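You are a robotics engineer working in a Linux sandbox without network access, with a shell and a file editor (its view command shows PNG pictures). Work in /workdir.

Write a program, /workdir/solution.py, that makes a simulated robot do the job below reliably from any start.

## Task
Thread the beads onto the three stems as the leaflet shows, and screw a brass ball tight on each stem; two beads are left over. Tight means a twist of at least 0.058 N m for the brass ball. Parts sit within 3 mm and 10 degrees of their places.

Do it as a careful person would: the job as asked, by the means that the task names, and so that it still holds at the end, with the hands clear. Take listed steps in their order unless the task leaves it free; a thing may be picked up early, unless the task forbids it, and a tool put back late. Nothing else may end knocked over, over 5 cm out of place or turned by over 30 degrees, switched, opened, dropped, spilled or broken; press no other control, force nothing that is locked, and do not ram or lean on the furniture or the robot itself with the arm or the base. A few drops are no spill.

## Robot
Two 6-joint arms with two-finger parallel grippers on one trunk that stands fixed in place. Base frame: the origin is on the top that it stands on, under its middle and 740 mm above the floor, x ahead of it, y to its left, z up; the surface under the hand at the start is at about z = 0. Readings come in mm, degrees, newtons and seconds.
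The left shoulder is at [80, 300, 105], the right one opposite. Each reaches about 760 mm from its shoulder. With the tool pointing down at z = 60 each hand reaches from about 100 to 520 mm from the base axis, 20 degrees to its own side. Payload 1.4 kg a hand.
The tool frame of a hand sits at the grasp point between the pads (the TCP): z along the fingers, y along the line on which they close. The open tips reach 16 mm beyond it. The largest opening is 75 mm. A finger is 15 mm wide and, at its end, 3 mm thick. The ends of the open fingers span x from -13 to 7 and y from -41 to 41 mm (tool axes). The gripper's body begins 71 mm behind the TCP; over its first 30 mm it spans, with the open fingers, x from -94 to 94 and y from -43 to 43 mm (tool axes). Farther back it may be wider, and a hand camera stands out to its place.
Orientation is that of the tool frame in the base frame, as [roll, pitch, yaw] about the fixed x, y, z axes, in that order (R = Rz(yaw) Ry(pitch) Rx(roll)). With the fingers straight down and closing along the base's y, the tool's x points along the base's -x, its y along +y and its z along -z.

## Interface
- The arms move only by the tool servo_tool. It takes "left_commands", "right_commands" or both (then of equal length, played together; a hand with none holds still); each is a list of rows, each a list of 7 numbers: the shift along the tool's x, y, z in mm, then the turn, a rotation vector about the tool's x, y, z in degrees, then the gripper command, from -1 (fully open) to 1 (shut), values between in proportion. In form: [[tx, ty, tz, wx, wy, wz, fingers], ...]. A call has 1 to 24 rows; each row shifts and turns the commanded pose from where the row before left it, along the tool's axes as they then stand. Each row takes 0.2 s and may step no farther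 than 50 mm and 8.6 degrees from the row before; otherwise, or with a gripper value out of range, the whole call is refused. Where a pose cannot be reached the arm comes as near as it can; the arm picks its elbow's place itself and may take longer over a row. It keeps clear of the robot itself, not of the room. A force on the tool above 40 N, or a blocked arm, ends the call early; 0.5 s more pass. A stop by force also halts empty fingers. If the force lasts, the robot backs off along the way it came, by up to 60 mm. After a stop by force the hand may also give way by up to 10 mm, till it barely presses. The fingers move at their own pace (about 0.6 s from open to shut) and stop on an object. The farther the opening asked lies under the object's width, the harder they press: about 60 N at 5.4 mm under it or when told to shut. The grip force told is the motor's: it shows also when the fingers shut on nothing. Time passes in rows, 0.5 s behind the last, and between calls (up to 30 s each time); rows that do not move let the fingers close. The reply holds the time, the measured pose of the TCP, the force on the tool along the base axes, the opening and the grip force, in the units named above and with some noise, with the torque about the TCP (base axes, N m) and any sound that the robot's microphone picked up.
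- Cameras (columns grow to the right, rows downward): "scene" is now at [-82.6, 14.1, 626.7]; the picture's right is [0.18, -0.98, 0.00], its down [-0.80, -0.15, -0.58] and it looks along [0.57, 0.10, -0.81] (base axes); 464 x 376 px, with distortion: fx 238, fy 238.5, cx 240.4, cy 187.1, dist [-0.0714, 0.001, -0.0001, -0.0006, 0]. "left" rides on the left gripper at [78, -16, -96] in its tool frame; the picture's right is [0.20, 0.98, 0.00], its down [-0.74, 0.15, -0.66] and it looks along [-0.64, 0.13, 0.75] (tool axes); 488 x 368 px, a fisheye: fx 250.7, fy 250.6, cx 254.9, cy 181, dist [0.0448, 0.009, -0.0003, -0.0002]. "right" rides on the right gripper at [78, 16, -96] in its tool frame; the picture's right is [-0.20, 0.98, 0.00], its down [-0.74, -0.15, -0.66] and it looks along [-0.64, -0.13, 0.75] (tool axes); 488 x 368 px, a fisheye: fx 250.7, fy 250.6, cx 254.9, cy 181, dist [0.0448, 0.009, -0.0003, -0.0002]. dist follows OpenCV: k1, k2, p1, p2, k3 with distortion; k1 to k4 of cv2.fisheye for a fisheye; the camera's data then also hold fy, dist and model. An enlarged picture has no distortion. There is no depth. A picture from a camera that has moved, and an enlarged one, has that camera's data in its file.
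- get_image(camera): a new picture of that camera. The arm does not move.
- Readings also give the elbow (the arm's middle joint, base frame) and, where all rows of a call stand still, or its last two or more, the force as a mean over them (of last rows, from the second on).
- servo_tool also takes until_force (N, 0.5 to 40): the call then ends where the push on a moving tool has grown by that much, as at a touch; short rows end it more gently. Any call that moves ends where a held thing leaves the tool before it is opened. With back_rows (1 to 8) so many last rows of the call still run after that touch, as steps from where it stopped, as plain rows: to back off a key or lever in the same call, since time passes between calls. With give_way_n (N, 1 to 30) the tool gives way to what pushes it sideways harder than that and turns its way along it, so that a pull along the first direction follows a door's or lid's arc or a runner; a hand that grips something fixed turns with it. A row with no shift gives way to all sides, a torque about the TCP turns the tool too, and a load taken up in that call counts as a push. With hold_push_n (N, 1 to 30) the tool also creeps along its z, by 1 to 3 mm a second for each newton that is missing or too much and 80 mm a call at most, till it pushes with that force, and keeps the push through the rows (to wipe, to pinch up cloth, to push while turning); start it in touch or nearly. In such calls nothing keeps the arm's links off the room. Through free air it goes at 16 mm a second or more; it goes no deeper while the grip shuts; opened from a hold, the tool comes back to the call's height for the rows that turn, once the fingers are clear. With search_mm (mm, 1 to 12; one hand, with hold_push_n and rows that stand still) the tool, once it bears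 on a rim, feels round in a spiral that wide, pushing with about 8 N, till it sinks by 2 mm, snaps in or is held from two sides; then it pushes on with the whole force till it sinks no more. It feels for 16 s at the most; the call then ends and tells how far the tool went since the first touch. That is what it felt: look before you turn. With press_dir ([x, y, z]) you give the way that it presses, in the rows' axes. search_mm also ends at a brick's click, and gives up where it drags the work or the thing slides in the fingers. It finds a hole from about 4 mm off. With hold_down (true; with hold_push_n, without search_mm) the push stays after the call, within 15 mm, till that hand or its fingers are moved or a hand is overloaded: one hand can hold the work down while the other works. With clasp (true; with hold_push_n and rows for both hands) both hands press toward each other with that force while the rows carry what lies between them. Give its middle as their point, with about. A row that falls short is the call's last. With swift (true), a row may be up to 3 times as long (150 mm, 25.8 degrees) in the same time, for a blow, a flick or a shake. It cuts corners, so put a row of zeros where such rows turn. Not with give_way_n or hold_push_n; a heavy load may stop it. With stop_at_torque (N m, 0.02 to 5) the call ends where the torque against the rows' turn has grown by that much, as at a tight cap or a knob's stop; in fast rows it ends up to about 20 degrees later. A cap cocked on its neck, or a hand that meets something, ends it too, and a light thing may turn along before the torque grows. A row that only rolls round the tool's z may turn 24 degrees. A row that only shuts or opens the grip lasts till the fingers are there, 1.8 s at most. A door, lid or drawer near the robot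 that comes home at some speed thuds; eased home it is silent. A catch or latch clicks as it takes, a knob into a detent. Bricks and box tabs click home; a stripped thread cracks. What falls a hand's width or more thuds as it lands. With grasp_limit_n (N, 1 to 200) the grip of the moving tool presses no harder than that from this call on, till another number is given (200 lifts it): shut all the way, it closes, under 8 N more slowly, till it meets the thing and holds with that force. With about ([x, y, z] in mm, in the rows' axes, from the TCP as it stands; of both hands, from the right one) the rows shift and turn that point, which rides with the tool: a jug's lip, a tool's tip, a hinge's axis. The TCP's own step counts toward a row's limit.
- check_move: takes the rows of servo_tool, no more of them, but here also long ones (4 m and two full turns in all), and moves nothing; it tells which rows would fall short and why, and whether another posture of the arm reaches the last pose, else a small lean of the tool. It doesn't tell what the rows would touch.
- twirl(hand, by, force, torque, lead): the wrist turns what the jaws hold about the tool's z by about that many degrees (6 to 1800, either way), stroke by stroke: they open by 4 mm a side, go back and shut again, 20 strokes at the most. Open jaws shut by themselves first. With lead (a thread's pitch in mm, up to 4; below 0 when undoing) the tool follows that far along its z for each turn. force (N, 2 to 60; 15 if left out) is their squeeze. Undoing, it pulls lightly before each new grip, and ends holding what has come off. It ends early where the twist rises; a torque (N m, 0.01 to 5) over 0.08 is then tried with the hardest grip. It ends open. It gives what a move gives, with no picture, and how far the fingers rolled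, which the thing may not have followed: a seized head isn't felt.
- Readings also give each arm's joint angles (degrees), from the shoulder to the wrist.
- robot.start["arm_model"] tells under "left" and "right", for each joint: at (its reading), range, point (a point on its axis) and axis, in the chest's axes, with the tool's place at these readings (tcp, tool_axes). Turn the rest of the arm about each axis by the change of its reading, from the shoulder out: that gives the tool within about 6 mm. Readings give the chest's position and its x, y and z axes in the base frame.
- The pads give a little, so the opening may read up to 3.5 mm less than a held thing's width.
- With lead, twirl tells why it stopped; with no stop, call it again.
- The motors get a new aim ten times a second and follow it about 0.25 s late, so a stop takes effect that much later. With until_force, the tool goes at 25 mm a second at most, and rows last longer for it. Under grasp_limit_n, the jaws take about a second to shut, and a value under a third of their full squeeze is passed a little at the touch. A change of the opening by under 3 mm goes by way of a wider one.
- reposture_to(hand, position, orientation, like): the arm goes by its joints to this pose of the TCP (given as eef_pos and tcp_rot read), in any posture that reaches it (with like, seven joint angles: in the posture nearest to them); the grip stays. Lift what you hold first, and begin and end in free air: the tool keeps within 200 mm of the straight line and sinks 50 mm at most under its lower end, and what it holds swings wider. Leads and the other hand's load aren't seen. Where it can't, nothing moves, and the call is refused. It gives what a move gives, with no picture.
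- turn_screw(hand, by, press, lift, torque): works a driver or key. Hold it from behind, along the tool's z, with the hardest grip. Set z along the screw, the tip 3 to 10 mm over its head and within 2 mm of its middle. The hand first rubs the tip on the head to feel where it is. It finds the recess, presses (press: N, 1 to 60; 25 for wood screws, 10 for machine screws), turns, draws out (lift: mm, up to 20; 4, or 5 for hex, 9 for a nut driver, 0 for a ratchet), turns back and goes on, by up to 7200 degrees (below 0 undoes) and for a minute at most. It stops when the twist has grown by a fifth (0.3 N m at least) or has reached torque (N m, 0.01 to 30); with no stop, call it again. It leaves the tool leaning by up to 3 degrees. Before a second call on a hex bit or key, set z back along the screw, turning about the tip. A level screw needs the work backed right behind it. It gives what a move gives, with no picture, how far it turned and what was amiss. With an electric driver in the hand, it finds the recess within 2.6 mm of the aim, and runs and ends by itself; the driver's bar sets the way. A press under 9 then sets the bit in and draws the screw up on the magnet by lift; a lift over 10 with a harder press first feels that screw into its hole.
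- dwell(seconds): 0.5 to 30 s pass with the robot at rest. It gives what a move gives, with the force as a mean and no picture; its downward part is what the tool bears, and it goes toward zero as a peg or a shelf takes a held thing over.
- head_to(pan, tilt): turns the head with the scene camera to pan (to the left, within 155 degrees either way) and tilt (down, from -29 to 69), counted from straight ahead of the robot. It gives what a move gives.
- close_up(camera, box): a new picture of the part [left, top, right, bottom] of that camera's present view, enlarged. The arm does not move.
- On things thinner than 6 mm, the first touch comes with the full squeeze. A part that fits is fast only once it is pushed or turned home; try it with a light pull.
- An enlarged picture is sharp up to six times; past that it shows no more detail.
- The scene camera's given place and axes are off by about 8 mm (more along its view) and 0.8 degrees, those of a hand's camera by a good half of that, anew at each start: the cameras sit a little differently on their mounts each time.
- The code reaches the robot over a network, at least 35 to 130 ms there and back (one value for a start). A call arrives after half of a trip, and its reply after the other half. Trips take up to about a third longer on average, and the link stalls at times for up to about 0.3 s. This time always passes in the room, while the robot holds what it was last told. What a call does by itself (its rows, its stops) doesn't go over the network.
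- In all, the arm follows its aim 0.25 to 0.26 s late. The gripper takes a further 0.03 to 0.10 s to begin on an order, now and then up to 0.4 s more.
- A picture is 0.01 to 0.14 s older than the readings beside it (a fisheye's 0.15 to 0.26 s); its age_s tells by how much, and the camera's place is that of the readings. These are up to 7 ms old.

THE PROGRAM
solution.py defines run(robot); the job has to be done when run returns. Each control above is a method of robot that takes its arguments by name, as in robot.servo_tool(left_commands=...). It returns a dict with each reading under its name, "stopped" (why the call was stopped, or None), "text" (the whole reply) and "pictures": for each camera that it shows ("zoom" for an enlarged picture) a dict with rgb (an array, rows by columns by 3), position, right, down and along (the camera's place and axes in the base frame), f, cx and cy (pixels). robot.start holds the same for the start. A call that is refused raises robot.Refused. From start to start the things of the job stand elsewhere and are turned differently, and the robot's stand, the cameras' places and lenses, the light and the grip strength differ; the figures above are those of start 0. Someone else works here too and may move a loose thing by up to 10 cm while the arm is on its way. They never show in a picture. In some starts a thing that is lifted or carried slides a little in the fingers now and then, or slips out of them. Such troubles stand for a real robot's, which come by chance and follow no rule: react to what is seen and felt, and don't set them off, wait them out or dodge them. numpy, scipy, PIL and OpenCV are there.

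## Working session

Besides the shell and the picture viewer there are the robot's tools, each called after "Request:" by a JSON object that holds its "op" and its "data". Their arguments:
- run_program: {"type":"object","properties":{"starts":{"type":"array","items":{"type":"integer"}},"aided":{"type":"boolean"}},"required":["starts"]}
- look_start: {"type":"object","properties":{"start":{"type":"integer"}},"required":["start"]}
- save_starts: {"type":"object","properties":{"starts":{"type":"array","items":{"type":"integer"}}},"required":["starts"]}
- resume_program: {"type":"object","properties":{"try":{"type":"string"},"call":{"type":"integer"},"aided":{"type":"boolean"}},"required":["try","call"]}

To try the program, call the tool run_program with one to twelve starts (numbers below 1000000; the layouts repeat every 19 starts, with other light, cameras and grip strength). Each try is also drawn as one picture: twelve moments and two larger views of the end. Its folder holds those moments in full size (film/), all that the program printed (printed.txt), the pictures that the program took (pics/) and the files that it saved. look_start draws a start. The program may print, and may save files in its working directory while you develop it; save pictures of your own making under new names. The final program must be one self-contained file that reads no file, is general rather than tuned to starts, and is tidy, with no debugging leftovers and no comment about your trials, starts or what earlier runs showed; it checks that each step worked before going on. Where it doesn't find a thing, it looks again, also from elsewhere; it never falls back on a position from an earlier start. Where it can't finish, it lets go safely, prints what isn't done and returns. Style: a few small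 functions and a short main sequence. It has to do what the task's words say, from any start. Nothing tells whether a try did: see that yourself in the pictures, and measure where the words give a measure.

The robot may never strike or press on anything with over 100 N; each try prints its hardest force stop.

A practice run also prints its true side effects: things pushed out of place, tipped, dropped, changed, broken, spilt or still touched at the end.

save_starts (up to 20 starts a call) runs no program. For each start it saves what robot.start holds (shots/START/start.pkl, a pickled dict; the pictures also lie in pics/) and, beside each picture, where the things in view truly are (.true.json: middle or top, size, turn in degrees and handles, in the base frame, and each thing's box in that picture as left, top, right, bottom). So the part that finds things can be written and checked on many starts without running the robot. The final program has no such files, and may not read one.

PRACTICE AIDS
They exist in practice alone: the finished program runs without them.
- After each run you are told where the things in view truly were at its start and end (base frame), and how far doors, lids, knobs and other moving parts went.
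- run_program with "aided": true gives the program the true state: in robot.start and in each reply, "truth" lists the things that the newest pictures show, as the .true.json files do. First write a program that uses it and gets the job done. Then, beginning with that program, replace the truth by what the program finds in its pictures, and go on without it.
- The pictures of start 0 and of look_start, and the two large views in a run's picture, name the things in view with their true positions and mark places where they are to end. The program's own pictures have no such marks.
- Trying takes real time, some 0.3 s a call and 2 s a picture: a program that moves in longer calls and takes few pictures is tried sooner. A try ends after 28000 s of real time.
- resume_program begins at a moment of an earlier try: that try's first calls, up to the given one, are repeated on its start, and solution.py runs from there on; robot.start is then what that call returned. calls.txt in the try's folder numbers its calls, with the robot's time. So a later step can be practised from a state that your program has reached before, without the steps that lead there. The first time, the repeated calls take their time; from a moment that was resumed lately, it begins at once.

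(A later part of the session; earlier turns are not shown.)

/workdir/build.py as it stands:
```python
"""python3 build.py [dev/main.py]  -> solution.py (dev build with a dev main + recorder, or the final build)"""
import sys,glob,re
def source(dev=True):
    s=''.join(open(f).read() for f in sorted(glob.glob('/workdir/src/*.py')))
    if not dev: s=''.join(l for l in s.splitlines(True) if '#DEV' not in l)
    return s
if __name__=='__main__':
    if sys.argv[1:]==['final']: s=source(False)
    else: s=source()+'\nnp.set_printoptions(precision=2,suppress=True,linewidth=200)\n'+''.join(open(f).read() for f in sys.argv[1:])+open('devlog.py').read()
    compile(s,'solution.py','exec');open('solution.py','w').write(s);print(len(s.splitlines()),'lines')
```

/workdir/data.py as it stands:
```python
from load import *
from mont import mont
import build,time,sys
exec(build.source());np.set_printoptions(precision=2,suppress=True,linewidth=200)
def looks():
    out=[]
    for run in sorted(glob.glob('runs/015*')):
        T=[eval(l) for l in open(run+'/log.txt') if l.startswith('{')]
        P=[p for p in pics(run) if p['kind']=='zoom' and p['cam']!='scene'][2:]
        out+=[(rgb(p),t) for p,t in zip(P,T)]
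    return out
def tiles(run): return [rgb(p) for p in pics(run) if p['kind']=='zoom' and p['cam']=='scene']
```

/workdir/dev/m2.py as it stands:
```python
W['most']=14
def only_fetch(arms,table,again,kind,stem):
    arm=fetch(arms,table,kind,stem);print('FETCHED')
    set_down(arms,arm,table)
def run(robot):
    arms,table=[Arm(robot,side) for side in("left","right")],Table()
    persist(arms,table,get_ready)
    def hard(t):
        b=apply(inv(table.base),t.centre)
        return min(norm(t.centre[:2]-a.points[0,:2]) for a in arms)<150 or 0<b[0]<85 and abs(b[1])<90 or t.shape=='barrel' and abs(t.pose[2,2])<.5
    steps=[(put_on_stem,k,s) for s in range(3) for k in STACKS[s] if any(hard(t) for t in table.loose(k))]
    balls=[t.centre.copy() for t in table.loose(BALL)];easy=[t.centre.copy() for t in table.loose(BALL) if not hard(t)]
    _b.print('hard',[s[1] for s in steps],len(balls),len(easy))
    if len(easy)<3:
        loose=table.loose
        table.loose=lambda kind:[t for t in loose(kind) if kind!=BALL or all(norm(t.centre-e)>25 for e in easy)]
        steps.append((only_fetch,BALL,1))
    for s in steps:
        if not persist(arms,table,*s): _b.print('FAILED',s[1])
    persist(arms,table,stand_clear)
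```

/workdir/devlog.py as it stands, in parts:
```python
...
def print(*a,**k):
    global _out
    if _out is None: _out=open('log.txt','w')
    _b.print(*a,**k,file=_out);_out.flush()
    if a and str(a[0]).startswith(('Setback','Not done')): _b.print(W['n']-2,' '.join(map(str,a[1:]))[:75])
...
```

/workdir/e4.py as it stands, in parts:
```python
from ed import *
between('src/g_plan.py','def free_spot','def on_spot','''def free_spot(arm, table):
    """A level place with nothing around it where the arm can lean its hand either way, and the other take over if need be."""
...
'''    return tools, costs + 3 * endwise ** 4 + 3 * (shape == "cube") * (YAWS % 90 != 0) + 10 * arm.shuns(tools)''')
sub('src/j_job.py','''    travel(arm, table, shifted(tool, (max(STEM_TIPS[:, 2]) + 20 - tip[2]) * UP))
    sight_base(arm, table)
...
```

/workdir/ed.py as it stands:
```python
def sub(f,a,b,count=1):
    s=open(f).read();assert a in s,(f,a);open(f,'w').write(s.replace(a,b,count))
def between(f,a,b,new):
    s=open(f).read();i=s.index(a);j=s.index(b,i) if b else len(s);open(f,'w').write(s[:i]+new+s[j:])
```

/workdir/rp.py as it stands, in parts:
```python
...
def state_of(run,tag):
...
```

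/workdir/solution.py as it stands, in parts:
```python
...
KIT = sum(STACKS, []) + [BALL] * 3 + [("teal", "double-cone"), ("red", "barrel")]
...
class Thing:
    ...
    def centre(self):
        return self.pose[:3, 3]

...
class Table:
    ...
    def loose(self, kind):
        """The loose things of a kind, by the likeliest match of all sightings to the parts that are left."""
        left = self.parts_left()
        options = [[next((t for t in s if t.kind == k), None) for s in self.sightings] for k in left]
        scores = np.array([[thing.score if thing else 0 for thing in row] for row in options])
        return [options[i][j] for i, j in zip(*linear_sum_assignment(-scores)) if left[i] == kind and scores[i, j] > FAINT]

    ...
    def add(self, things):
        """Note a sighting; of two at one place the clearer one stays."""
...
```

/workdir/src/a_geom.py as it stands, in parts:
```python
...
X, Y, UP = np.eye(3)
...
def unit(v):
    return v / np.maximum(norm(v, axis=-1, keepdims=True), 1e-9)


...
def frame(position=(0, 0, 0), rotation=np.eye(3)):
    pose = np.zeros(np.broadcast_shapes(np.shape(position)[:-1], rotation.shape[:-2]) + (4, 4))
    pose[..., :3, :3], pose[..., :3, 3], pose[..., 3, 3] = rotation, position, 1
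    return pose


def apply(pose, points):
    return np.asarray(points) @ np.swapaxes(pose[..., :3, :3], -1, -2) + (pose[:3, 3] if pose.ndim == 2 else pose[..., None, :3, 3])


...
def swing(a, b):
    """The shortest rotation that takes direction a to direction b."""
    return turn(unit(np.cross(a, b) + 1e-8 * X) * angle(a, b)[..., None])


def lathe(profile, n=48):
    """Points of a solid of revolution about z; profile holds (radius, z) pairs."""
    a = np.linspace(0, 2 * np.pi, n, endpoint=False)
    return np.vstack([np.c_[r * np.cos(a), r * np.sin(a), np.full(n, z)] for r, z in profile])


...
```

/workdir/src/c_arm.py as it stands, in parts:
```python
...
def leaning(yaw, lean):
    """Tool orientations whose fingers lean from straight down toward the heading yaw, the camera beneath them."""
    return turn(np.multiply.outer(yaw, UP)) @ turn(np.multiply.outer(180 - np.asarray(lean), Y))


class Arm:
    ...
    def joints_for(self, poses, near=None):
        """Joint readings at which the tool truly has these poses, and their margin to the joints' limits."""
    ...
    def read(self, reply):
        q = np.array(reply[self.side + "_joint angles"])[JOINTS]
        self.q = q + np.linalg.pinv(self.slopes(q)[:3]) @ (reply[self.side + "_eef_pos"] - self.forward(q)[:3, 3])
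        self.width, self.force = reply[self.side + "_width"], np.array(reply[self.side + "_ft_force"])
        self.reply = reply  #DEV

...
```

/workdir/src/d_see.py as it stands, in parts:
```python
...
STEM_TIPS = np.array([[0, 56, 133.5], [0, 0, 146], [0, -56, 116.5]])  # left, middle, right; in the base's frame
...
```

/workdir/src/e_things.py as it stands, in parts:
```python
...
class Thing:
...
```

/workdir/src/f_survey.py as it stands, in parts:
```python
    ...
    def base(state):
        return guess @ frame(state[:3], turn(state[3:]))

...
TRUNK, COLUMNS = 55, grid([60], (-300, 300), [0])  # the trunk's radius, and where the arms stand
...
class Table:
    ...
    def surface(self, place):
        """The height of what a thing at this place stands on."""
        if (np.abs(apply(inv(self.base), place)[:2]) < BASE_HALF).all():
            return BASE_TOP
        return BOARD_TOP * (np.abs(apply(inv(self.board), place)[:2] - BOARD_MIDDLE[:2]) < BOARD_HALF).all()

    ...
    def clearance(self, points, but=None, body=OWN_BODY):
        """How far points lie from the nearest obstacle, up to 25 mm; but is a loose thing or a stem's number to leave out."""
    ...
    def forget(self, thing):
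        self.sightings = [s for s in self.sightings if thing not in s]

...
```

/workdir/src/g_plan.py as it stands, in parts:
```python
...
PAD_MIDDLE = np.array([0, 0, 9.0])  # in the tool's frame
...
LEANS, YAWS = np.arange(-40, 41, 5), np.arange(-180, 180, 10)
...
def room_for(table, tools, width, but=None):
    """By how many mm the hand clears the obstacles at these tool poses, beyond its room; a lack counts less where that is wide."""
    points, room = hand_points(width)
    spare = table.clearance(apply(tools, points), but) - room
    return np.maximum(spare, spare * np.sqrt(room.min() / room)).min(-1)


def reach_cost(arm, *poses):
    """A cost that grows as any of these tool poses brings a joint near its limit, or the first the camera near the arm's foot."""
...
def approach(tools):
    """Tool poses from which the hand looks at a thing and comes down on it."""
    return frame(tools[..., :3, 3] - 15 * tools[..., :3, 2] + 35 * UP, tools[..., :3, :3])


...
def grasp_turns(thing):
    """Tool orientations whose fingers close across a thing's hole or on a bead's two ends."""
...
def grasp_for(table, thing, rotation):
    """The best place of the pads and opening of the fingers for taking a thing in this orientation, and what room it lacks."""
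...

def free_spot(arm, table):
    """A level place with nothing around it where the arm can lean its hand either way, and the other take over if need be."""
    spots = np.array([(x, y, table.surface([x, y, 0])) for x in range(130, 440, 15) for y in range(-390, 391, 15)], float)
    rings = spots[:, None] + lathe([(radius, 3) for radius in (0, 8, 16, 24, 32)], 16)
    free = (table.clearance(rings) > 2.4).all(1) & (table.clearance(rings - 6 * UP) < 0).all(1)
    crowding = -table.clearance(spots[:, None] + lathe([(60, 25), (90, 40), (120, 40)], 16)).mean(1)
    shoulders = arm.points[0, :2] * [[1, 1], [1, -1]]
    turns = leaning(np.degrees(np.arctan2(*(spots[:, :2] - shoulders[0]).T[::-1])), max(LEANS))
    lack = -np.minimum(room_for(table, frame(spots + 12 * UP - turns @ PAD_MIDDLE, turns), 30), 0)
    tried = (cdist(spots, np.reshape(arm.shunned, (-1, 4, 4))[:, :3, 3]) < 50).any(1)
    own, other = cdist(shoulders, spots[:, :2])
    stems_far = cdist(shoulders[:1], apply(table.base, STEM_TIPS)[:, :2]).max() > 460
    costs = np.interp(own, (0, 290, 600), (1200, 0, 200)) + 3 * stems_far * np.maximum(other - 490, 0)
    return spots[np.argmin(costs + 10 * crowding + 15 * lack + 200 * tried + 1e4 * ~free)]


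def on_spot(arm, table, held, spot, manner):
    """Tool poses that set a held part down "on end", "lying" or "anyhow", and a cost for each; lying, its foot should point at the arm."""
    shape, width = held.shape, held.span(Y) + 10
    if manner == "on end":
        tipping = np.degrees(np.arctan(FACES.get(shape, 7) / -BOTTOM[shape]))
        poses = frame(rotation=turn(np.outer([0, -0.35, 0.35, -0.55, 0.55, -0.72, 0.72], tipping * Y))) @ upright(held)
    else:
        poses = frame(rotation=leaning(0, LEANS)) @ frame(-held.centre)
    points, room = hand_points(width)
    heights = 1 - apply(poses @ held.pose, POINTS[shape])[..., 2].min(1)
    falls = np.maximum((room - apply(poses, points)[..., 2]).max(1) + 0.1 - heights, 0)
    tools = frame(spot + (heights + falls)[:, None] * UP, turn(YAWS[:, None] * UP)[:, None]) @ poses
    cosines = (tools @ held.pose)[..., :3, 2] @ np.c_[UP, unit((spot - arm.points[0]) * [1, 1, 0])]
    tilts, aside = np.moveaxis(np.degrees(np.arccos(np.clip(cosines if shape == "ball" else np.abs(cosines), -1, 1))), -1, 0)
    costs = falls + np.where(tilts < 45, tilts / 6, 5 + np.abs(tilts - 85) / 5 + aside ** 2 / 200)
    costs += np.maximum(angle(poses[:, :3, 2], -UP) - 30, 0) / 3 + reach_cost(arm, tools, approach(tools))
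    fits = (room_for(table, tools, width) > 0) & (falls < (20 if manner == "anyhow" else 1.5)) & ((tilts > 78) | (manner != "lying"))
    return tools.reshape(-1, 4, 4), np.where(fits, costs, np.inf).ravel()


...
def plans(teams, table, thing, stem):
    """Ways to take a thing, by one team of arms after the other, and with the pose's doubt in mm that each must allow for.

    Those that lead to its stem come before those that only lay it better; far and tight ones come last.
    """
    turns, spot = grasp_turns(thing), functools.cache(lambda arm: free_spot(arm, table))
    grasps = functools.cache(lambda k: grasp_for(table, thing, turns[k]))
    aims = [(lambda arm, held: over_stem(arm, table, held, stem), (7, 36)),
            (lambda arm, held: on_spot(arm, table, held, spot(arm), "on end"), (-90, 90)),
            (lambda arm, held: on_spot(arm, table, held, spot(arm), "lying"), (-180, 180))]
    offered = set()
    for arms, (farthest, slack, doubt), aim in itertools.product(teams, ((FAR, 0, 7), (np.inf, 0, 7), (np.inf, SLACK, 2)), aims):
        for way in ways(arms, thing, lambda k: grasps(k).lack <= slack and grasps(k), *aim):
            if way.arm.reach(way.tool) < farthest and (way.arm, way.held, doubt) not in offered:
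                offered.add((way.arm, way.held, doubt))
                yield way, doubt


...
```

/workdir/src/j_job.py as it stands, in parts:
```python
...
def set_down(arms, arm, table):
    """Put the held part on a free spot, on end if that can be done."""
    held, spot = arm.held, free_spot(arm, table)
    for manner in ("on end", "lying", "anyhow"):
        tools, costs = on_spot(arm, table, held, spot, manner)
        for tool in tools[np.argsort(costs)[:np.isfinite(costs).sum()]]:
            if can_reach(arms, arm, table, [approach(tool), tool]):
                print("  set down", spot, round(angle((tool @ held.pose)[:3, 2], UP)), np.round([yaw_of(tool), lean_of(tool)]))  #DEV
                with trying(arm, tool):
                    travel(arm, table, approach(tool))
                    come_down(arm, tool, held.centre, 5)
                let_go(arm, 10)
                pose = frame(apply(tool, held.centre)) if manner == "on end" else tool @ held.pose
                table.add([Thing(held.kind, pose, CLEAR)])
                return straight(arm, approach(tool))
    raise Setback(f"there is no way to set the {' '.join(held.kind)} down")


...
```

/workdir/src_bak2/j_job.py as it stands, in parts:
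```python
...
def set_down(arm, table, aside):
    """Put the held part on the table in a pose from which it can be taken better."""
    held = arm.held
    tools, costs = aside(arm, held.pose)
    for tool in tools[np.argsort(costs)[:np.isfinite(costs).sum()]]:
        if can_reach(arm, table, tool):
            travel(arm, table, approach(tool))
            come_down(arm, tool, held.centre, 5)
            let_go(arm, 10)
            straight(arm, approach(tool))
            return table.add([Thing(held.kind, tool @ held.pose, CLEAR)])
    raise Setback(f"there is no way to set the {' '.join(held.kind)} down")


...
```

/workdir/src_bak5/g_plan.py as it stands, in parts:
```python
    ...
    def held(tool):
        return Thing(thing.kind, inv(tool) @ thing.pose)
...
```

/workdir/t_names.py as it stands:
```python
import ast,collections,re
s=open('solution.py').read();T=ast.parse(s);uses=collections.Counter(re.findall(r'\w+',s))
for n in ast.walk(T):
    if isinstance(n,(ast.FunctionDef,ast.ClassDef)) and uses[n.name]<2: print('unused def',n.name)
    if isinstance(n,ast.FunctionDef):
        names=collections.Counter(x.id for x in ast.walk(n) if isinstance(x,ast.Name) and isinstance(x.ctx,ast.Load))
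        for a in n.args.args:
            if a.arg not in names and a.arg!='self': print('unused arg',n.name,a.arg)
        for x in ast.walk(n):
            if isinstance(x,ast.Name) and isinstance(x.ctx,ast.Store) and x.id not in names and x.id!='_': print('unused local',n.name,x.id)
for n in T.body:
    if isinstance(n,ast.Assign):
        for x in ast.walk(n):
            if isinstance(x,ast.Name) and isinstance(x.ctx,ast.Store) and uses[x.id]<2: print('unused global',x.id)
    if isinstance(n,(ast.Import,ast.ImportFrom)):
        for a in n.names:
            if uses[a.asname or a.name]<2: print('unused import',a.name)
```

```bash
cd /workdir && export OMP_NUM_THREADS=1 OPENBLAS_NUM_THREADS=1 && cat > e5.py <<'E'
from ed import *
between('src/g_plan.py','def free_spot','def on_spot','''def free_spot(arm, table, on_end):
    """A level place with nothing around it and with room for the hand to stand a part on end, or else to take it up from lying.

    A part on end should be within the other arm's reach if this one hardly reaches the stems.
    """
    spots = np.array([(x, y, table.surface([x, y, 0])) for x in range(130, 440, 15) for y in range(-390, 391, 15)], float)
    rings = spots[:, None] + lathe([(radius, 3) for radius in (0, 8, 16, 24, 32)], 16)
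    free = (table.clearance(rings) > 2.4).all(1) & (table.clearance(rings - 6 * UP) < 0).all(1)
    crowding = -table.clearance(spots[:, None] + lathe([(60, 25), (90, 40), (120, 40)], 16)).mean(1)
    tried = (cdist(spots, np.reshape(arm.shunned, (-1, 4, 4))[:, :3, 3]) < 50).any(1)
    shoulders = arm.points[0, :2] * [[1, 1], [1, -1]]
    own, other = cdist(shoulders, spots[:, :2])
    hand_over = on_end and cdist(shoulders[:1], apply(table.base, STEM_TIPS)[:, :2]).max() > 460
    costs = np.abs(own - 265) if on_end else np.interp(own, (0, 290, 600), (1200, 0, 200))
    costs += 3 * hand_over * np.maximum(other - 490, 0) + 20 * crowding + 200 * tried + 1e4 * ~free
    best = np.argsort(costs)[:60]
    headings = np.degrees(np.arctan2(*(spots[best, :2] - shoulders[0]).T[::-1]))[:, None]
    turns = leaning(headings + np.arange(-60, 61, 20), -40) if on_end else leaning(headings, 40)
    room = room_for(table, frame(spots[best, None] + 13 * UP - turns @ PAD_MIDDLE, turns), 30).max(1)
    return spots[best[np.argmin(costs[best] - 40 * np.minimum(room, 0))]]


''')
sub('src/g_plan.py','''    turns, spot = grasp_turns(thing), functools.cache(lambda arm: free_spot(arm, table))''','''    turns, spot = grasp_turns(thing), functools.cache(lambda arm, on_end: free_spot(arm, table, on_end))''')
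sub('src/g_plan.py','spot(arm), "on end")','spot(arm, True), "on end")')
sub('src/g_plan.py','spot(arm), "lying")','spot(arm, False), "lying")')
sub('src/j_job.py','''    held, spot = arm.held, free_spot(arm, table)
    for manner in ("on end", "lying", "anyhow"):
        tools, costs = on_spot(arm, table, held, spot, manner)''','''    held = arm.held
    for manner in ("on end", "lying", "anyhow"):
        tools, costs = on_spot(arm, table, held, free_spot(arm, table, manner == "on end"), manner)''')
E
python3 e5.py; grep -n "spot" src/j_job.py; cat > t_spot.py <<'E'
exec(open('rp.py').read())
for run in sorted(glob.glob('runs/02[89]_*')+glob.glob('runs/031_*')):
    try: arms,t=state_of(run,'0_0')
    except Exception: continue
    out=[]
    for a in arms:
        t0=time.time();spot=free_spot(a,t,False);end=free_spot(a,t,True);dt=time.time()-t0
        way=unit((spot-a.points[0])*[1,1,0]);th=Thing(('teal','barrel'),frame(spot+7.95*UP,swing(UP,way)),50);t.sightings.append([th])
        turns=grasp_turns(th);head=np.degrees(np.arctan2(way[1],way[0]));res=[]
        W=[grasp_for(t,th,turns[np.argmin(norm(turns-leaning(head,L),axis=(1,2)))]) for L in (40,35,30)];end2=free_spot(a,t,True);t.forget(th)
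        res=' '.join(f"{round(w.lack)}/{float(on_spot(a,t,w.held,end,'on end')[1].min().round())}" for w in W)+f" ({float(on_spot(a,t,W[0].held,end2,'on end')[1].min().round())})"
        out.append(f"| {spot} {end} {cdist(COLUMNS[:,:2],[end[:2]]).round().ravel()} {res}")
    print(run[5:],int(run.split('start')[1])%19,*out,round(dt,2))
E
python3 t_spot.py | sed 's/  */ /g; s/\. / /g; s/\.\]/]/g; s/\.0//g'
```

```text
76:    """Put the held part on a free spot, on end if that can be done."""
79:        tools, costs = on_spot(arm, table, held, free_spot(arm, table, manner == "on end"), manner)
82:                print("  set down", spot, round(angle((tool @ held.pose)[:3, 2], UP)), np.round([yaw_of(tool), lean_of(tool)]))  #DEVTraceback (most recent call last):
  File "/workdir/t_spot.py", line 7, in <module>
    t0=time.time();spot=free_spot(a,t,False);end=free_spot(a,t,True);dt=time.time()-t0
                        ~~~~~~~~~^^^^^^^^^^^
  File "<string>", line 1044, in free_spot
  File "<string>", line 236, in leaning
  File "<string>", line 24, in turn
  File "scipy/spatial/transform/_rotation.pyx", line 1280, in scipy.spatial.transform._rotation.Rotation.from_rotvec
ValueError: Expected `rot_vec` to have shape (3,) or (N, 3), got (60, 1, 3)
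```

```bash
cd /workdir && export OMP_NUM_THREADS=1 OPENBLAS_NUM_THREADS=1 && cat > e6.py <<'E'
from ed import *
sub('src/g_plan.py','''    headings = np.degrees(np.arctan2(*(spots[best, :2] - shoulders[0]).T[::-1]))[:, None]
    turns = leaning(headings + np.arange(-60, 61, 20), -40) if on_end else leaning(headings, 40)
''','''    hands = leaning(np.arange(-60, 61, 20), -40) if on_end else leaning(0, 40)
    turns = swing(X, (spots[best] - arm.points[0]) * [1, 1, 0])[:, None] @ hands
''')
sub('src/j_job.py','print("  set down", spot,','print("  set down", manner, apply(tool, held.centre).round(),')
E
python3 e6.py; python3 t_spot.py | sed 's/  */ /g; s/\. / /g; s/\.\]/]/g; s/\.0//g'
```

```text
028_start100 5 | [340 375 0] [310 390 0] [734 266] 0/4 0/6 0/7 (4) | [ 355 -240 12] [ 310 -390 0] [266 734] 0/4 0/6 0/8 (4) 0.57
028_start101 6 | [160 15 0] [160 60 0] [374 260] 0/5 0/7 0/8 (5) | [ 340 -375 0] [160 -60 0] [260 374] 0/5 0/6 0/8 (5) 0.63
028_start103 8 | [340 390 0] [175 75 0] [392 253] 0/inf 0/9 0/10 (inf) | [175 -30 0] [ 310 -390 0] [266 734] 0/4 0/6 0/7 (4) 0.57
028_start105 10 | [340 390 0] [310 390 0] [734 266] 0/4 0/6 0/8 (4) | [ 370 -390 0] [ 310 -390 0] [266 734] 2/4 2/6 0/8 (4) 0.58
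028_start106 11 | [340 375 0] [175 75 0] [392 253] 0/5 0/6 0/8 (5) | [145 -15 0] [145 -45 0] [269 355] 0/inf 0/inf 0/inf (4) 0.58
028_start109 14 | [340 375 0] [145 60 0] [370 255] 0/4 0/6 0/inf (4) | [160 -30 0] [145 -75 0] [241 385] 0/4 0/6 0/8 (4) 0.52
028_start111 16 | [340 390 0] [310 390 0] [734 266] 0/4 0/6 0/8 (4) | [ 340 -390 0] [ 310 -390 0] [266 734] 2/4 0/6 0/7 (4) 0.56
028_start112 17 | [340 375 0] [310 390 0] [734 266] 0/4 0/6 0/7 (4) | [ 385 -270 12] [ 310 -390 0] [266 734] 1/4 0/6 0/7 (4) 0.57
028_start95 0 | [340 390 0] [145 90 0] [399 227] 0/4 0/6 0/7 (4) | [ 400 -300 12] [ 310 -390 0] [266 734] 0/4 0/6 0/7 (4) 0.54
028_start96 1 | [145 15 0] [130 90 0] [396 221] 0/4 0/6 0/7 (5) | [ 340 -375 0] [160 -60 0] [260 374] 0/5 0/6 0/8 (5) 0.57
028_start97 2 | [385 390 0] [310 390 0] [734 266] 0/4 0/6 0/7 (4) | [ 340 -390 0] [ 310 -390 0] [266 734] 0/4 0/6 0/7 (4) 0.57
028_start98 3 | [145 15 0] [310 390 0] [734 266] 0/4 0/6 0/7 (4) | [ 340 -375 0] [145 -60 0] [255 370] 0/inf 0/inf 0/inf (inf) 0.54
029_start115 1 | [160 15 0] [130 105 0] [411 207] 0/4 0/6 0/7 (5) | [ 340 -375 0] [145 -60 0] [255 370] 0/8 0/9 0/inf (8) 0.59
029_start117 3 | [130 15 0] [310 390 0] [734 266] 0/4 0/6 0/8 (4) | [ 340 -375 0] [145 -60 0] [255 370] 0/inf 0/inf 0/inf (inf) 0.58
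029_start119 5 | [340 390 0] [310 390 0] [734 266] 0/4 0/6 0/7 (4) | [ 340 -375 0] [ 310 -390 0] [266 734] 2/4 0/6 0/7 (5) 0.51
029_start120 6 | [400 285 12] [160 60 0] [374 260] 0/5 0/6 0/8 (5) | [ 340 -375 0] [145 -60 0] [255 370] 0/inf 0/inf 0/inf (inf) 0.56
029_start124 10 | [340 390 0] [310 390 0] [734 266] 0/4 0/6 0/8 (4) | [ 415 -390 0] [ 310 -390 0] [266 734] 0/4 0/6 0/7 (4) 0.54
029_start125 11 | [340 375 0] [145 45 0] [355 269] 0/inf 0/inf 0/inf (inf) | [145 -15 0] [145 -60 0] [255 370] 0/7 0/8 0/inf (4) 0.63
029_start127 13 | [130 15 0] [310 390 0] [734 266] 0/4 0/6 0/7 (4) | [ 340 -390 0] [160 -75 0] [246 388] 0/6 0/7 0/8 (6) 0.6
029_start128 14 | [340 375 0] [160 60 0] [374 260] 0/5 0/6 0/8 (5) | [160 -30 0] [ 130 -105 0] [207 411] 0/4 0/6 0/7 (4) 0.65
029_start129 15 | [340 390 0] [310 390 0] [734 266] 0/4 0/6 0/7 (4) | [ 340 -390 0] [ 310 -390 0] [266 734] 0/4 0/6 0/8 (4) 0.62
029_start130 16 | [340 375 0] [130 45 0] [352 264] 0/inf 0/inf 0/inf (inf) | [ 340 -390 0] [ 310 -390 0] [266 734] 2/4 0/6 0/8 (4) 0.6
029_start131 17 | [340 375 0] [310 390 0] [734 266] 0/4 0/6 0/7 (4) | [ 385 -285 12] [ 310 -390 0] [266 734] 1/4 0/6 0/7 (4) 0.61
029_start132 18 | [340 390 0] [310 390 0] [734 266] 0/4 0/6 0/8 (4) | [ 340 -390 0] [ 310 -390 0] [266 734] 0/4 0/6 0/8 (4) 0.57
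031_start191 1 | [145 15 0] [130 90 0] [396 221] 0/4 0/6 0/7 (5) | [ 340 -375 0] [145 -60 0] [255 370] 0/inf 0/inf 0/inf (inf) 0.63
031_start193 3 | [160 30 0] [145 60 0] [370 255] 0/inf 0/inf 0/inf (5) | [ 340 -375 0] [145 -60 0] [255 370] 0/inf 0/inf 0/inf (inf) 0.55
031_start195 5 | [340 390 0] [310 390 0] [734 266] 0/4 0/6 0/7 (4) | [ 340 -390 0] [ 310 -390 0] [266 734] 2/4 0/6 0/7 (5) 0.53
031_start196 6 | [130 15 0] [160 60 0] [374 260] 0/5 0/6 0/8 (4) | [ 340 -375 0] [160 -60 0] [260 374] 0/4 0/6 0/8 (4) 0.59
031_start200 10 | [340 390 0] [310 390 0] [734 266] 0/4 0/6 0/7 (4) | [ 340 -390 0] [ 310 -390 0] [266 734] 2/4 0/6 0/8 (4) 0.68
031_start201 11 | [340 375 0] [160 75 0] [388 246] 0/5 0/6 0/8 (5) | [160 -30 0] [130 -45 0] [264 352] 0/inf 0/inf 0/inf (4) 0.7
031_start202 12 | [340 390 0] [145 45 0] [355 269] 0/inf 0/inf 0/inf (inf) | [130 -15 0] [ 310 -390 0] [266 734] 0/4 0/6 0/8 (4) 0.65
031_start203 13 | [130 15 0] [310 390 0] [734 266] 0/4 0/6 0/8 (4) | [ 340 -390 0] [160 -75 0] [246 388] 0/6 0/7 0/8 (6) 0.64
031_start204 14 | [340 375 0] [145 60 0] [370 255] 0/4 0/6 0/inf (4) | [160 -15 0] [145 -90 0] [227 399] 0/4 0/6 0/7 (4) 0.66
031_start205 15 | [340 390 0] [310 390 0] [734 266] 0/4 0/6 0/8 (4) | [ 340 -390 0] [ 310 -390 0] [266 734] 0/4 0/6 0/7 (4) 0.58
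031_start207 17 | [340 375 0] [310 390 0] [734 266] 0/4 0/6 0/7 (4) | [ 385 -285 12] [ 310 -390 0] [266 734] 1/4 0/6 0/7 (4) 0.64
031_start208 18 | [340 390 0] [310 390 0] [734 266] 0/4 0/6 0/8 (4) | [ 340 -390 0] [ 310 -390 0] [266 734] 0/4 0/6 0/7 (4) 0.59
```

```bash
cd /workdir && export OMP_NUM_THREADS=1 OPENBLAS_NUM_THREADS=1 && cat > t_x.py <<'E'
exec(open('rp.py').read())
for run,side in (('runs/031_start191',1),('runs/031_start201',1),('runs/031_start202',0),('runs/029_start130',0)):
    arms,t=state_of(run,'0_0');a=arms[side];end=free_spot(a,t,True)
    yaws=np.arange(-90,91,10)
    turns=swing(X,(end-a.points[0])*[1,1,0])@leaning(yaws,-40);tools=frame(end+13*UP-turns@PAD_MIDDLE,turns)
    print(run,end,t.base[:2,3]);print(room_for(t,tools,30).round(1));print(reach_cost(a,tools,approach(tools)).round(1))
    print(a.joints_for(tools)[0][::3].round())
E
python3 t_x.py
```

```text
runs/031_start191 [145. -60.   0.] [312.88  52.52]
[ -6.2  -4.   -3.4  -5.8  -7.   -6.7  -7.2  -6.2  -5.8  -5.8  -2.8   2.3   2.3  -2.1  -4.8 -12.4 -19.2 -20.6 -18.5]
[1.1 1.4 2.  4.2 inf inf inf inf inf inf inf inf inf inf inf inf 2.3 1.5 1.1]
[[ 42.  23. 120.  57.  56.  55.]
 [ 50.  36. 100.  75.  66.  33.]
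 [ 60.  45.  85.  86.  78.  16.]
 [ 71.  48.  79.  90.  90.   1.]
 [ 82.  45.  84.  86. 102. -13.]
 [ 93.  37.  98.  76. 114. -30.]
 [102.  24. 118.  59. 124. -51.]]
runs/031_start201 [130. -45.   0.] [311.42 -94.77]
[ -6.9  -7.2  -5.7  -3.4  -3.4  -3.   -3.   -3.   -3.    0.4   2.2  -1.1  -5.1  -8.5  -9.1 -15.9 -19.8 -18.9 -18.7]
[1.2 1.6 2.8 inf inf inf inf inf inf inf inf inf inf inf inf inf 2.5 1.6 1.1]
[[ 44.  25. 117.  60.  55.  54.]
 [ 53.  38.  97.  77.  65.  32.]
 [ 63.  47.  82.  89.  77.  15.]
 [ 74.  50.  76.  93.  89.  -0.]
 [ 84.  47.  82.  88. 101. -15.]
 [ 94.  38.  97.  77. 113. -32.]
 [103.  24. 118.  59. 123. -54.]]
runs/031_start202 [145.  45.   0.] [309.97 -43.62]
[-20.7 -19.5 -17.9 -10.   -4.4  -2.8   2.9   2.9  -0.7  -3.   -3.   -3.   -3.4  -4.8  -6.7  -8.   -7.6  -7.6  -5.6]
[1.2 1.6 2.9 inf inf inf inf inf inf inf inf inf inf inf inf inf 2.8 1.6 1.2]
[[100.  26. 115.  59. 124. -56.]
 [ 92.  39.  94.  78. 114. -33.]
 [ 82.  49.  78.  90. 102. -16.]
 [ 71.  52.  72.  94.  90.  -1.]
 [ 61.  49.  79.  90.  78.  14.]
 [ 51.  39.  94.  78.  66.  32.]
 [ 43.  26. 116.  59.  56.  54.]]
runs/029_start130 [130.  45.   0.] [267.03 -56.01]
[-18.8 -18.9 -19.9 -15.9  -9.1  -8.5  -5.1  -1.1  -3.   -3.2  -3.7  -7.  -10.8 -10.9 -10.9 -10.9 -10.9 -10.9  -7.4]
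[1.2 1.6 2.7 inf inf inf inf inf inf inf inf inf inf inf inf inf 4.2 2.  1.3]
[[102.  22. 121.  59. 123. -54.]
 [ 94.  35. 101.  77. 114. -32.]
 [ 84.  44.  86.  89. 102. -15.]
 [ 73.  48.  80.  93.  90.   0.]
 [ 62.  45.  85.  90.  78.  15.]
 [ 51.  37.  98.  79.  66.  31.]
 [ 43.  24. 118.  63.  56.  52.]]
```

```bash
cd /workdir && export OMP_NUM_THREADS=1 OPENBLAS_NUM_THREADS=1 && cat > e6.py <<'E'
from ed import *
between('src/g_plan.py','    best = np.argsort(costs)[:60]','def on_spot','''    best = np.argsort(costs)[:60]
    turns = swing(X, (spots[best] - arm.points[0]) * [1, 1, 0])[:, None] @ (leaning(YAWS[::2], -40) if on_end else leaning(0, 40))
    tools = frame(spots[best, None] + 13 * UP - turns @ PAD_MIDDLE, turns)
    lacks = reach_cost(arm, tools) - np.minimum(room_for(table, tools, 30) - 1, 0)
    return spots[best[np.argmin(costs[best] + 40 * lacks.min(1))]]


''')
E
python3 e6.py; python3 t_spot.py | sed 's/  */ /g; s/\. / /g; s/\.\]/]/g; s/\.0//g'
```

```text
028_start100 5 | [340 390 0] [310 390 0] [734 266] 0/4 0/6 0/7 (4) | [ 355 -240 12] [ 310 -390 0] [266 734] 0/4 0/6 0/8 (4) 0.94
028_start101 6 | [160 15 0] [130 105 0] [411 207] 0/4 0/6 0/7 (4) | [ 340 -390 0] [130 -75 0] [236 381] 0/5 0/7 0/8 (5) 1
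028_start103 8 | [340 390 0] [145 105 0] [414 213] 0/4 0/6 0/7 (4) | [175 -30 0] [ 310 -390 0] [266 734] 0/4 0/6 0/7 (4) 0.88
028_start105 10 | [340 390 0] [310 390 0] [734 266] 0/4 0/6 0/8 (4) | [ 370 -390 0] [ 310 -390 0] [266 734] 2/4 2/6 0/8 (4) 0.75
028_start106 11 | [340 375 0] [175 75 0] [392 253] 0/5 0/6 0/8 (5) | [145 -15 0] [145 -75 0] [241 385] 0/4 0/6 0/8 (4) 0.93
028_start109 14 | [340 375 0] [145 105 0] [414 213] 0/4 0/6 0/7 (4) | [160 -30 0] [ 145 -105 0] [213 414] 0/4 0/6 0/7 (4) 0.79
028_start111 16 | [340 390 0] [310 390 0] [734 266] 0/4 0/6 0/8 (4) | [ 340 -390 0] [ 310 -390 0] [266 734] 2/4 0/6 0/7 (4) 0.75
028_start112 17 | [340 375 0] [310 390 0] [734 266] 0/4 0/6 0/7 (4) | [ 385 -270 12] [ 310 -390 0] [266 734] 1/4 0/6 0/7 (4) 0.78
028_start95 0 | [340 390 0] [130 105 0] [411 207] 0/4 0/6 0/7 (4) | [ 400 -300 12] [ 310 -390 0] [266 734] 0/4 0/6 0/7 (4) 0.77
028_start96 1 | [145 0 0] [130 105 0] [411 207] 0/4 0/6 0/7 (4) | [ 355 -345 0] [ 130 -105 0] [207 411] 0/4 0/6 0/7 (4) 0.85
028_start97 2 | [385 390 0] [310 390 0] [734 266] 0/4 0/6 0/7 (4) | [ 340 -390 0] [ 310 -390 0] [266 734] 0/4 0/6 0/7 (4) 0.79
028_start98 3 | [145 15 0] [310 390 0] [734 266] 0/4 0/6 0/7 (4) | [ 340 -375 0] [ 130 -105 0] [207 411] 0/4 0/6 0/7 (4) 0.89
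029_start115 1 | [160 15 0] [130 105 0] [411 207] 0/4 0/6 0/7 (4) | [ 340 -390 0] [ 145 -105 0] [213 414] 0/4 0/6 0/7 (4) 0.94
029_start117 3 | [130 15 0] [310 390 0] [734 266] 0/4 0/6 0/8 (4) | [ 340 -375 0] [ 130 -105 0] [207 411] 0/4 0/6 0/7 (4) 0.87
029_start119 5 | [340 390 0] [310 390 0] [734 266] 0/4 0/6 0/7 (4) | [ 355 -390 0] [ 310 -390 0] [266 734] 2/4 0/6 0/7 (4) 0.85
029_start120 6 | [160 0 0] [310 390 0] [734 266] 0/4 0/6 0/7 (4) | [ 340 -375 0] [ 130 -105 0] [207 411] 0/4 0/6 0/7 (4) 0.96
029_start124 10 | [340 390 0] [310 390 0] [734 266] 0/4 0/6 0/8 (4) | [ 430 -390 0] [ 310 -390 0] [266 734] 0/4 0/6 0/7 (4) 0.78
029_start125 11 | [340 390 0] [160 105 0] [417 219] 0/4 0/6 0/7 (4) | [145 -15 0] [145 -75 0] [241 385] 0/4 0/6 0/8 (4) 0.93
029_start127 13 | [130 15 0] [310 390 0] [734 266] 0/4 0/6 0/7 (4) | [ 340 -390 0] [ 130 -105 0] [207 411] 0/4 0/6 0/7 (4) 0.9
029_start128 14 | [355 345 0] [130 105 0] [411 207] 0/4 0/6 0/7 (4) | [160 -30 0] [ 130 -105 0] [207 411] 0/4 0/6 0/7 (4) 0.85
029_start129 15 | [340 390 0] [310 390 0] [734 266] 0/4 0/6 0/7 (4) | [ 340 -390 0] [ 310 -390 0] [266 734] 0/4 0/6 0/8 (4) 0.7
029_start130 16 | [340 375 0] [130 105 0] [411 207] 0/4 0/6 0/7 (4) | [130 -15 0] [ 310 -390 0] [266 734] 0/4 0/6 0/8 (4) 0.87
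029_start131 17 | [340 375 0] [310 390 0] [734 266] 0/4 0/6 0/7 (4) | [ 385 -285 12] [ 310 -390 0] [266 734] 1/4 0/6 0/7 (4) 0.85
029_start132 18 | [340 390 0] [310 390 0] [734 266] 0/4 0/6 0/8 (4) | [ 340 -390 0] [ 310 -390 0] [266 734] 0/4 0/6 0/8 (4) 0.71
031_start191 1 | [145 15 0] [130 105 0] [411 207] 0/4 0/6 0/7 (4) | [ 340 -390 0] [ 130 -105 0] [207 411] 0/4 0/6 0/7 (4) 0.88
031_start193 3 | [160 30 0] [130 105 0] [411 207] 0/4 0/6 0/7 (4) | [ 340 -375 0] [ 130 -105 0] [207 411] 0/4 0/6 0/7 (4) 0.88
031_start195 5 | [340 390 0] [310 390 0] [734 266] 0/4 0/6 0/7 (4) | [ 340 -390 0] [ 310 -390 0] [266 734] 2/4 0/6 0/7 (4) 0.76
031_start196 6 | [130 15 0] [130 105 0] [411 207] 0/4 0/6 0/7 (4) | [ 340 -375 0] [ 130 -105 0] [207 411] 0/4 0/6 0/7 (4) 0.81
031_start200 10 | [355 390 0] [310 390 0] [734 266] 0/4 0/6 0/7 (4) | [ 340 -390 0] [ 310 -390 0] [266 734] 2/4 0/6 0/8 (4) 0.84
031_start201 11 | [340 390 0] [130 120 0] [426 193] 0/4 0/6 0/7 (4) | [130 -15 0] [ 130 -105 0] [207 411] 0/4 0/6 0/7 (4) 0.96
031_start202 12 | [340 390 0] [130 105 0] [411 207] 0/4 0/6 0/7 (4) | [130 -15 0] [ 310 -390 0] [266 734] 0/4 0/6 0/8 (4) 0.83
031_start203 13 | [130 15 0] [310 390 0] [734 266] 0/4 0/6 0/8 (4) | [ 340 -390 0] [ 130 -105 0] [207 411] 0/4 0/6 0/7 (4) 0.95
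031_start204 14 | [340 375 0] [145 105 0] [414 213] 0/4 0/6 0/7 (4) | [160 -15 0] [ 145 -105 0] [213 414] 0/4 0/6 0/7 (4) 0.88
031_start205 15 | [340 390 0] [310 390 0] [734 266] 0/4 0/6 0/8 (4) | [ 340 -390 0] [ 310 -390 0] [266 734] 0/4 0/6 0/7 (4) 0.73
031_start207 17 | [340 390 0] [310 390 0] [734 266] 0/4 0/6 0/7 (4) | [ 385 -285 12] [ 310 -390 0] [266 734] 1/4 0/6 0/7 (4) 0.9
031_start208 18 | [340 390 0] [310 390 0] [734 266] 0/4 0/6 0/8 (4) | [ 355 -390 0] [ 310 -390 0] [266 734] 0/4 0/6 0/7 (4) 0.75
```

```bash
cd /workdir && export OMP_NUM_THREADS=1 OPENBLAS_NUM_THREADS=1 && cat t_all.py; cat dev/m1.py; python3 - <<'E'
import json,glob
for s in range(19):
    T={}
    for f in glob.glob(f'shots/{s}/pics/*.true.json'):
        for t in json.load(open(f))['things']: T[(t['name'],tuple(t['centre']))]=t
    print(s,[(n.replace(' bead',''),c[:2],t['tilt']) for (n,c),t in T.items() if t.get('tilt',0)>30 and ('barrel' in n or 'ball' in n)])
E
```

```text
exec(open('rp.py').read())
arms,t=state_of('runs/'+sys.argv[1],sys.argv[2]);th=t.loose(tuple(sys.argv[3:5]))[0];t0=time.time()
print(th.centre,'in base',apply(inv(t.base),th.centre),t.base[:3,3],[a.errors[FOOT] for a in arms])
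W=list(plans([arms],t,th,int(sys.argv[5])));print(len(W),time.time()-t0)
print(' '.join(f"{w.arm.side[0]}{d}({yaw_of(w.tool):.0f},{lean_of(w.tool):.0f})"+(f"~{w.lack:.1f}" if w.lack else '') for w,d in W[:int((sys.argv[6:] or [400])[0])]))
W['most']=14
0 []
1 []
2 []
3 []
4 []
5 []
6 []
7 []
8 []
9 []
10 []
11 [('yellow barrel', (405.0, -400.0), 87)]
12 []
13 []
14 [('teal barrel', (194.0, -342.0), 87)]
15 [('teal barrel', (132.0, -167.0), 180)]
16 []
17 []
18 []
```

```bash
cd /workdir && export OMP_NUM_THREADS=1 OPENBLAS_NUM_THREADS=1 && cat > t_x.py <<'E'
exec(open('rp.py').read())
seen=set()
for run in sorted(glob.glob('runs/031_*')+glob.glob('runs/02[89]_*'))[::-1]:
    L=int(run.split('start')[1])%19
    if L in seen: continue
    try: arms,t=state_of(run,'0_0')
    except Exception: continue
    seen.add(L)
    print(L,[(' '.join(th.kind),tuple(int(v) for v in th.centre[:2])) for k in set(KIT[:18]) for th in t.loose(k) if cdist([th.centre[:2]],COLUMNS[:,:2]).min()<175])
print(sorted(seen))
E
python3 t_x.py; python3 t_names.py; python3 build.py dev/state.py dev/m2.py; grep -n "def calibrate\b" -B1 -A3 solution.py | head; tail -30 devlog.py
```

```text
18 [('red round', (132, 284)), ('blue cube', (226, 256)), ('orange disc', (172, 228))]
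17 [('teal barrel', (193, -240)), ('red round', (217, 270)), ('brass ball', (168, -290))]
15 [('teal barrel', (134, -156)), ('red round', (179, 287)), ('orange disc', (134, 228))]
14 [('teal barrel', (203, -340)), ('teal round', (197, -289))]
13 [('red round', (148, 267)), ('orange disc', (189, 213))]
12 [('red round', (202, 235))]
11 [('brass ball', (157, -305))]
10 [('teal barrel', (204, -239)), ('red round', (143, 230)), ('orange disc', (181, 183))]
6 []
5 [('teal barrel', (114, -231)), ('red round', (118, 233)), ('orange disc', (179, 204))]
3 [('red round', (161, 322))]
1 []
16 [('teal barrel', (207, -245)), ('red round', (178, 255)), ('orange disc', (182, 198))]
2 []
0 []
8 [('teal barrel', (213, -254))]
[0, 1, 2, 3, 5, 6, 8, 10, 11, 12, 13, 14, 15, 16, 17, 18]
unused arg tighten again
unused arg stand_clear again
unused def run
1760 lines
1315-
1316:def calibrate(arm, table):
1317-    """Learn how the arm's readings err, from its own fingertips and from the base seen from several sides."""
1318-    side = np.sign(arm.points[0, 1])
1319-    travel(arm, table, frame([300, 300 * side, 220], leaning(0, 40)))
# ---- practice-only recording wrapper ----
import builtins as _b, pickle as _pk, time as _t, traceback as _tb
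_out=None
def print(*a,**k):
    global _out
    if _out is None: _out=open('log.txt','w')
    _b.print(*a,**k,file=_out);_out.flush()
    if a and str(a[0]).startswith(('Setback','Not done')): _b.print(W['n']-2,' '.join(map(str,a[1:]))[:75])
class _Rec:
    def __init__(s,r):
        s._r=r;s.start=r.start;s.Refused=r.Refused;s.n=0;s.f=open('calls.pkl','wb');s._put('start',{},r.start)
    def _put(s,name,k,r):
        d={a:b for a,b in r.items() if a!='pictures'}
        d['pictures']={c:{a:b for a,b in p.items() if a!='rgb'} for c,p in r.get('pictures',{}).items()}
        _pk.dump((s.n,name,k,d),s.f);s.f.flush()
    def __getattr__(s,name):
        f=getattr(s._r,name)
        def g(**k):
            r=f(**k);s.n+=1;s.truth=r.get('truth',[]);s._put(name,k,r)
            for l in r.get('text','').splitlines():
                if 'sound' in l.lower() or 'heard' in l.lower() or 'microphone' in l.lower(): print('   SOUND',l)
            return r
        return g
_run=run
def run(robot):
    global REC
    t=_t.time();REC=_Rec(robot)
    try: _run(REC)
    except Exception: print(_tb.format_exc());_b.print(_tb.format_exc()[-600:])
    _b.print('real s',round(_t.time()-t),_t.strftime('%H:%M:%S'))
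```

```bash
cd /workdir && ls && cat build.py && wc -l src/* solution.py final_v1.py && cat dev/m2.py dev/m1.py
```

```text
balls.pkl
base.py
basefits.pkl
basefits2.pkl
bound.pkl
build.py
cl.py
col.pkl
data.py
dev
devlog.py
e.py
e1.py
e2.py
e3.py
e4.py
e5.py
e6.py
ed.py
endm.sh
ev.py
ev_hand.pkl
ev_hand0.pkl
ev_look.pkl
ev_look0.pkl
ev_stem.py
ev_sur.py
f.sh
final_v1.py
first.pkl
fitbase0.py
fitbase1.py
fitbase2.py
fits
fric.pkl
keep.sh
kin.py
kinfit.py
lay.py
layouts.pkl
lg.sh
load.py
mkresume.py
mont.py
pics
r316.pkl
reach.pkl
rp.pkl
rp.py
runs
sb.py
shots
solution.py
src
src_bak1
src_bak2
src_bak3
src_bak4
src_bak5
src_bak6
src_bak7
src_bak8
src_bak9
start0
survey.pkl
t_318.py
t_318b.py
t_69.py
t_a.py
t_all.py
t_b.py
t_b316.py
t_balls.py
t_behind.py
t_big.py
t_both.py
t_cal.py
t_col.py
t_col2.py
t_col3.py
t_cube.py
t_dbg.py
t_dist.py
t_drift.py
t_finger.py
t_fitcol.py
t_fitcol2.py
t_foot.py
t_fric.py
t_fric2.py
t_fric3.py
t_hover.py
t_hue.py
t_hue2.py
t_ik.py
t_joint.py
t_lean.py
t_looks.py
t_mask.py
t_moves.py
t_names.py
t_near.py
t_noise.py
t_p2.py
t_p3.py
t_plan.py
t_probe.py
t_prof.py
t_reach.py
t_rec.py
t_replay.py
t_resur.py
t_route.py
t_route2.py
t_rp.py
t_rp2.py
t_rp316.py
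t_seq.py
t_slim.py
t_slim2.py
t_spot.py
t_st.py
t_stat.py
t_stroke.py
t_sur.py
t_tip.py
t_tr.py
t_txt.py
t_txt2.py
t_vert.py
t_view.py
t_why.py
t_why2.py
t_x.py
t_zerr.py
tip.npy
v
"""python3 build.py [dev/main.py]  -> solution.py (dev build with a dev main + recorder, or the final build)"""
import sys,glob,re
def source(dev=True):
    s=''.join(open(f).read() for f in sorted(glob.glob('/workdir/src/*.py')))
    if not dev: s=''.join(l for l in s.splitlines(True) if '#DEV' not in l)
    return s
if __name__=='__main__':
    if sys.argv[1:]==['final']: s=source(False)
    else: s=source()+'\nnp.set_printoptions(precision=2,suppress=True,linewidth=200)\n'+''.join(open(f).read() for f in sys.argv[1:])+open('devlog.py').read()
    compile(s,'solution.py','exec');open('solution.py','w').write(s);print(len(s.splitlines()),'lines')
    86 src/a_geom.py
   134 src/b_track.py
   182 src/c_arm.py
    78 src/d_see.py
   215 src/e_things.py
   187 src/f_survey.py
   255 src/g_plan.py
   126 src/h_move.py
   145 src/i_look.py
   278 src/j_job.py
  1760 solution.py
  1624 final_v1.py
  5070 total
W['most']=14
def only_fetch(arms,table,again,kind,stem):
    arm=fetch(arms,table,kind,stem);print('FETCHED')
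    set_down(arms,arm,table)
def run(robot):
    arms,table=[Arm(robot,side) for side in("left","right")],Table()
    persist(arms,table,get_ready)
    def hard(t):
        b=apply(inv(table.base),t.centre)
        return min(norm(t.centre[:2]-a.points[0,:2]) for a in arms)<150 or 0<b[0]<85 and abs(b[1])<90 or t.shape=='barrel' and abs(t.pose[2,2])<.5
    steps=[(put_on_stem,k,s) for s in range(3) for k in STACKS[s] if any(hard(t) for t in table.loose(k))]
    balls=[t.centre.copy() for t in table.loose(BALL)];easy=[t.centre.copy() for t in table.loose(BALL) if not hard(t)]
    _b.print('hard',[s[1] for s in steps],len(balls),len(easy))
    if len(easy)<3:
        loose=table.loose
        table.loose=lambda kind:[t for t in loose(kind) if kind!=BALL or all(norm(t.centre-e)>25 for e in easy)]
        steps.append((only_fetch,BALL,1))
    for s in steps:
        if not persist(arms,table,*s): _b.print('FAILED',s[1])
    persist(arms,table,stand_clear)
W['most']=14
```

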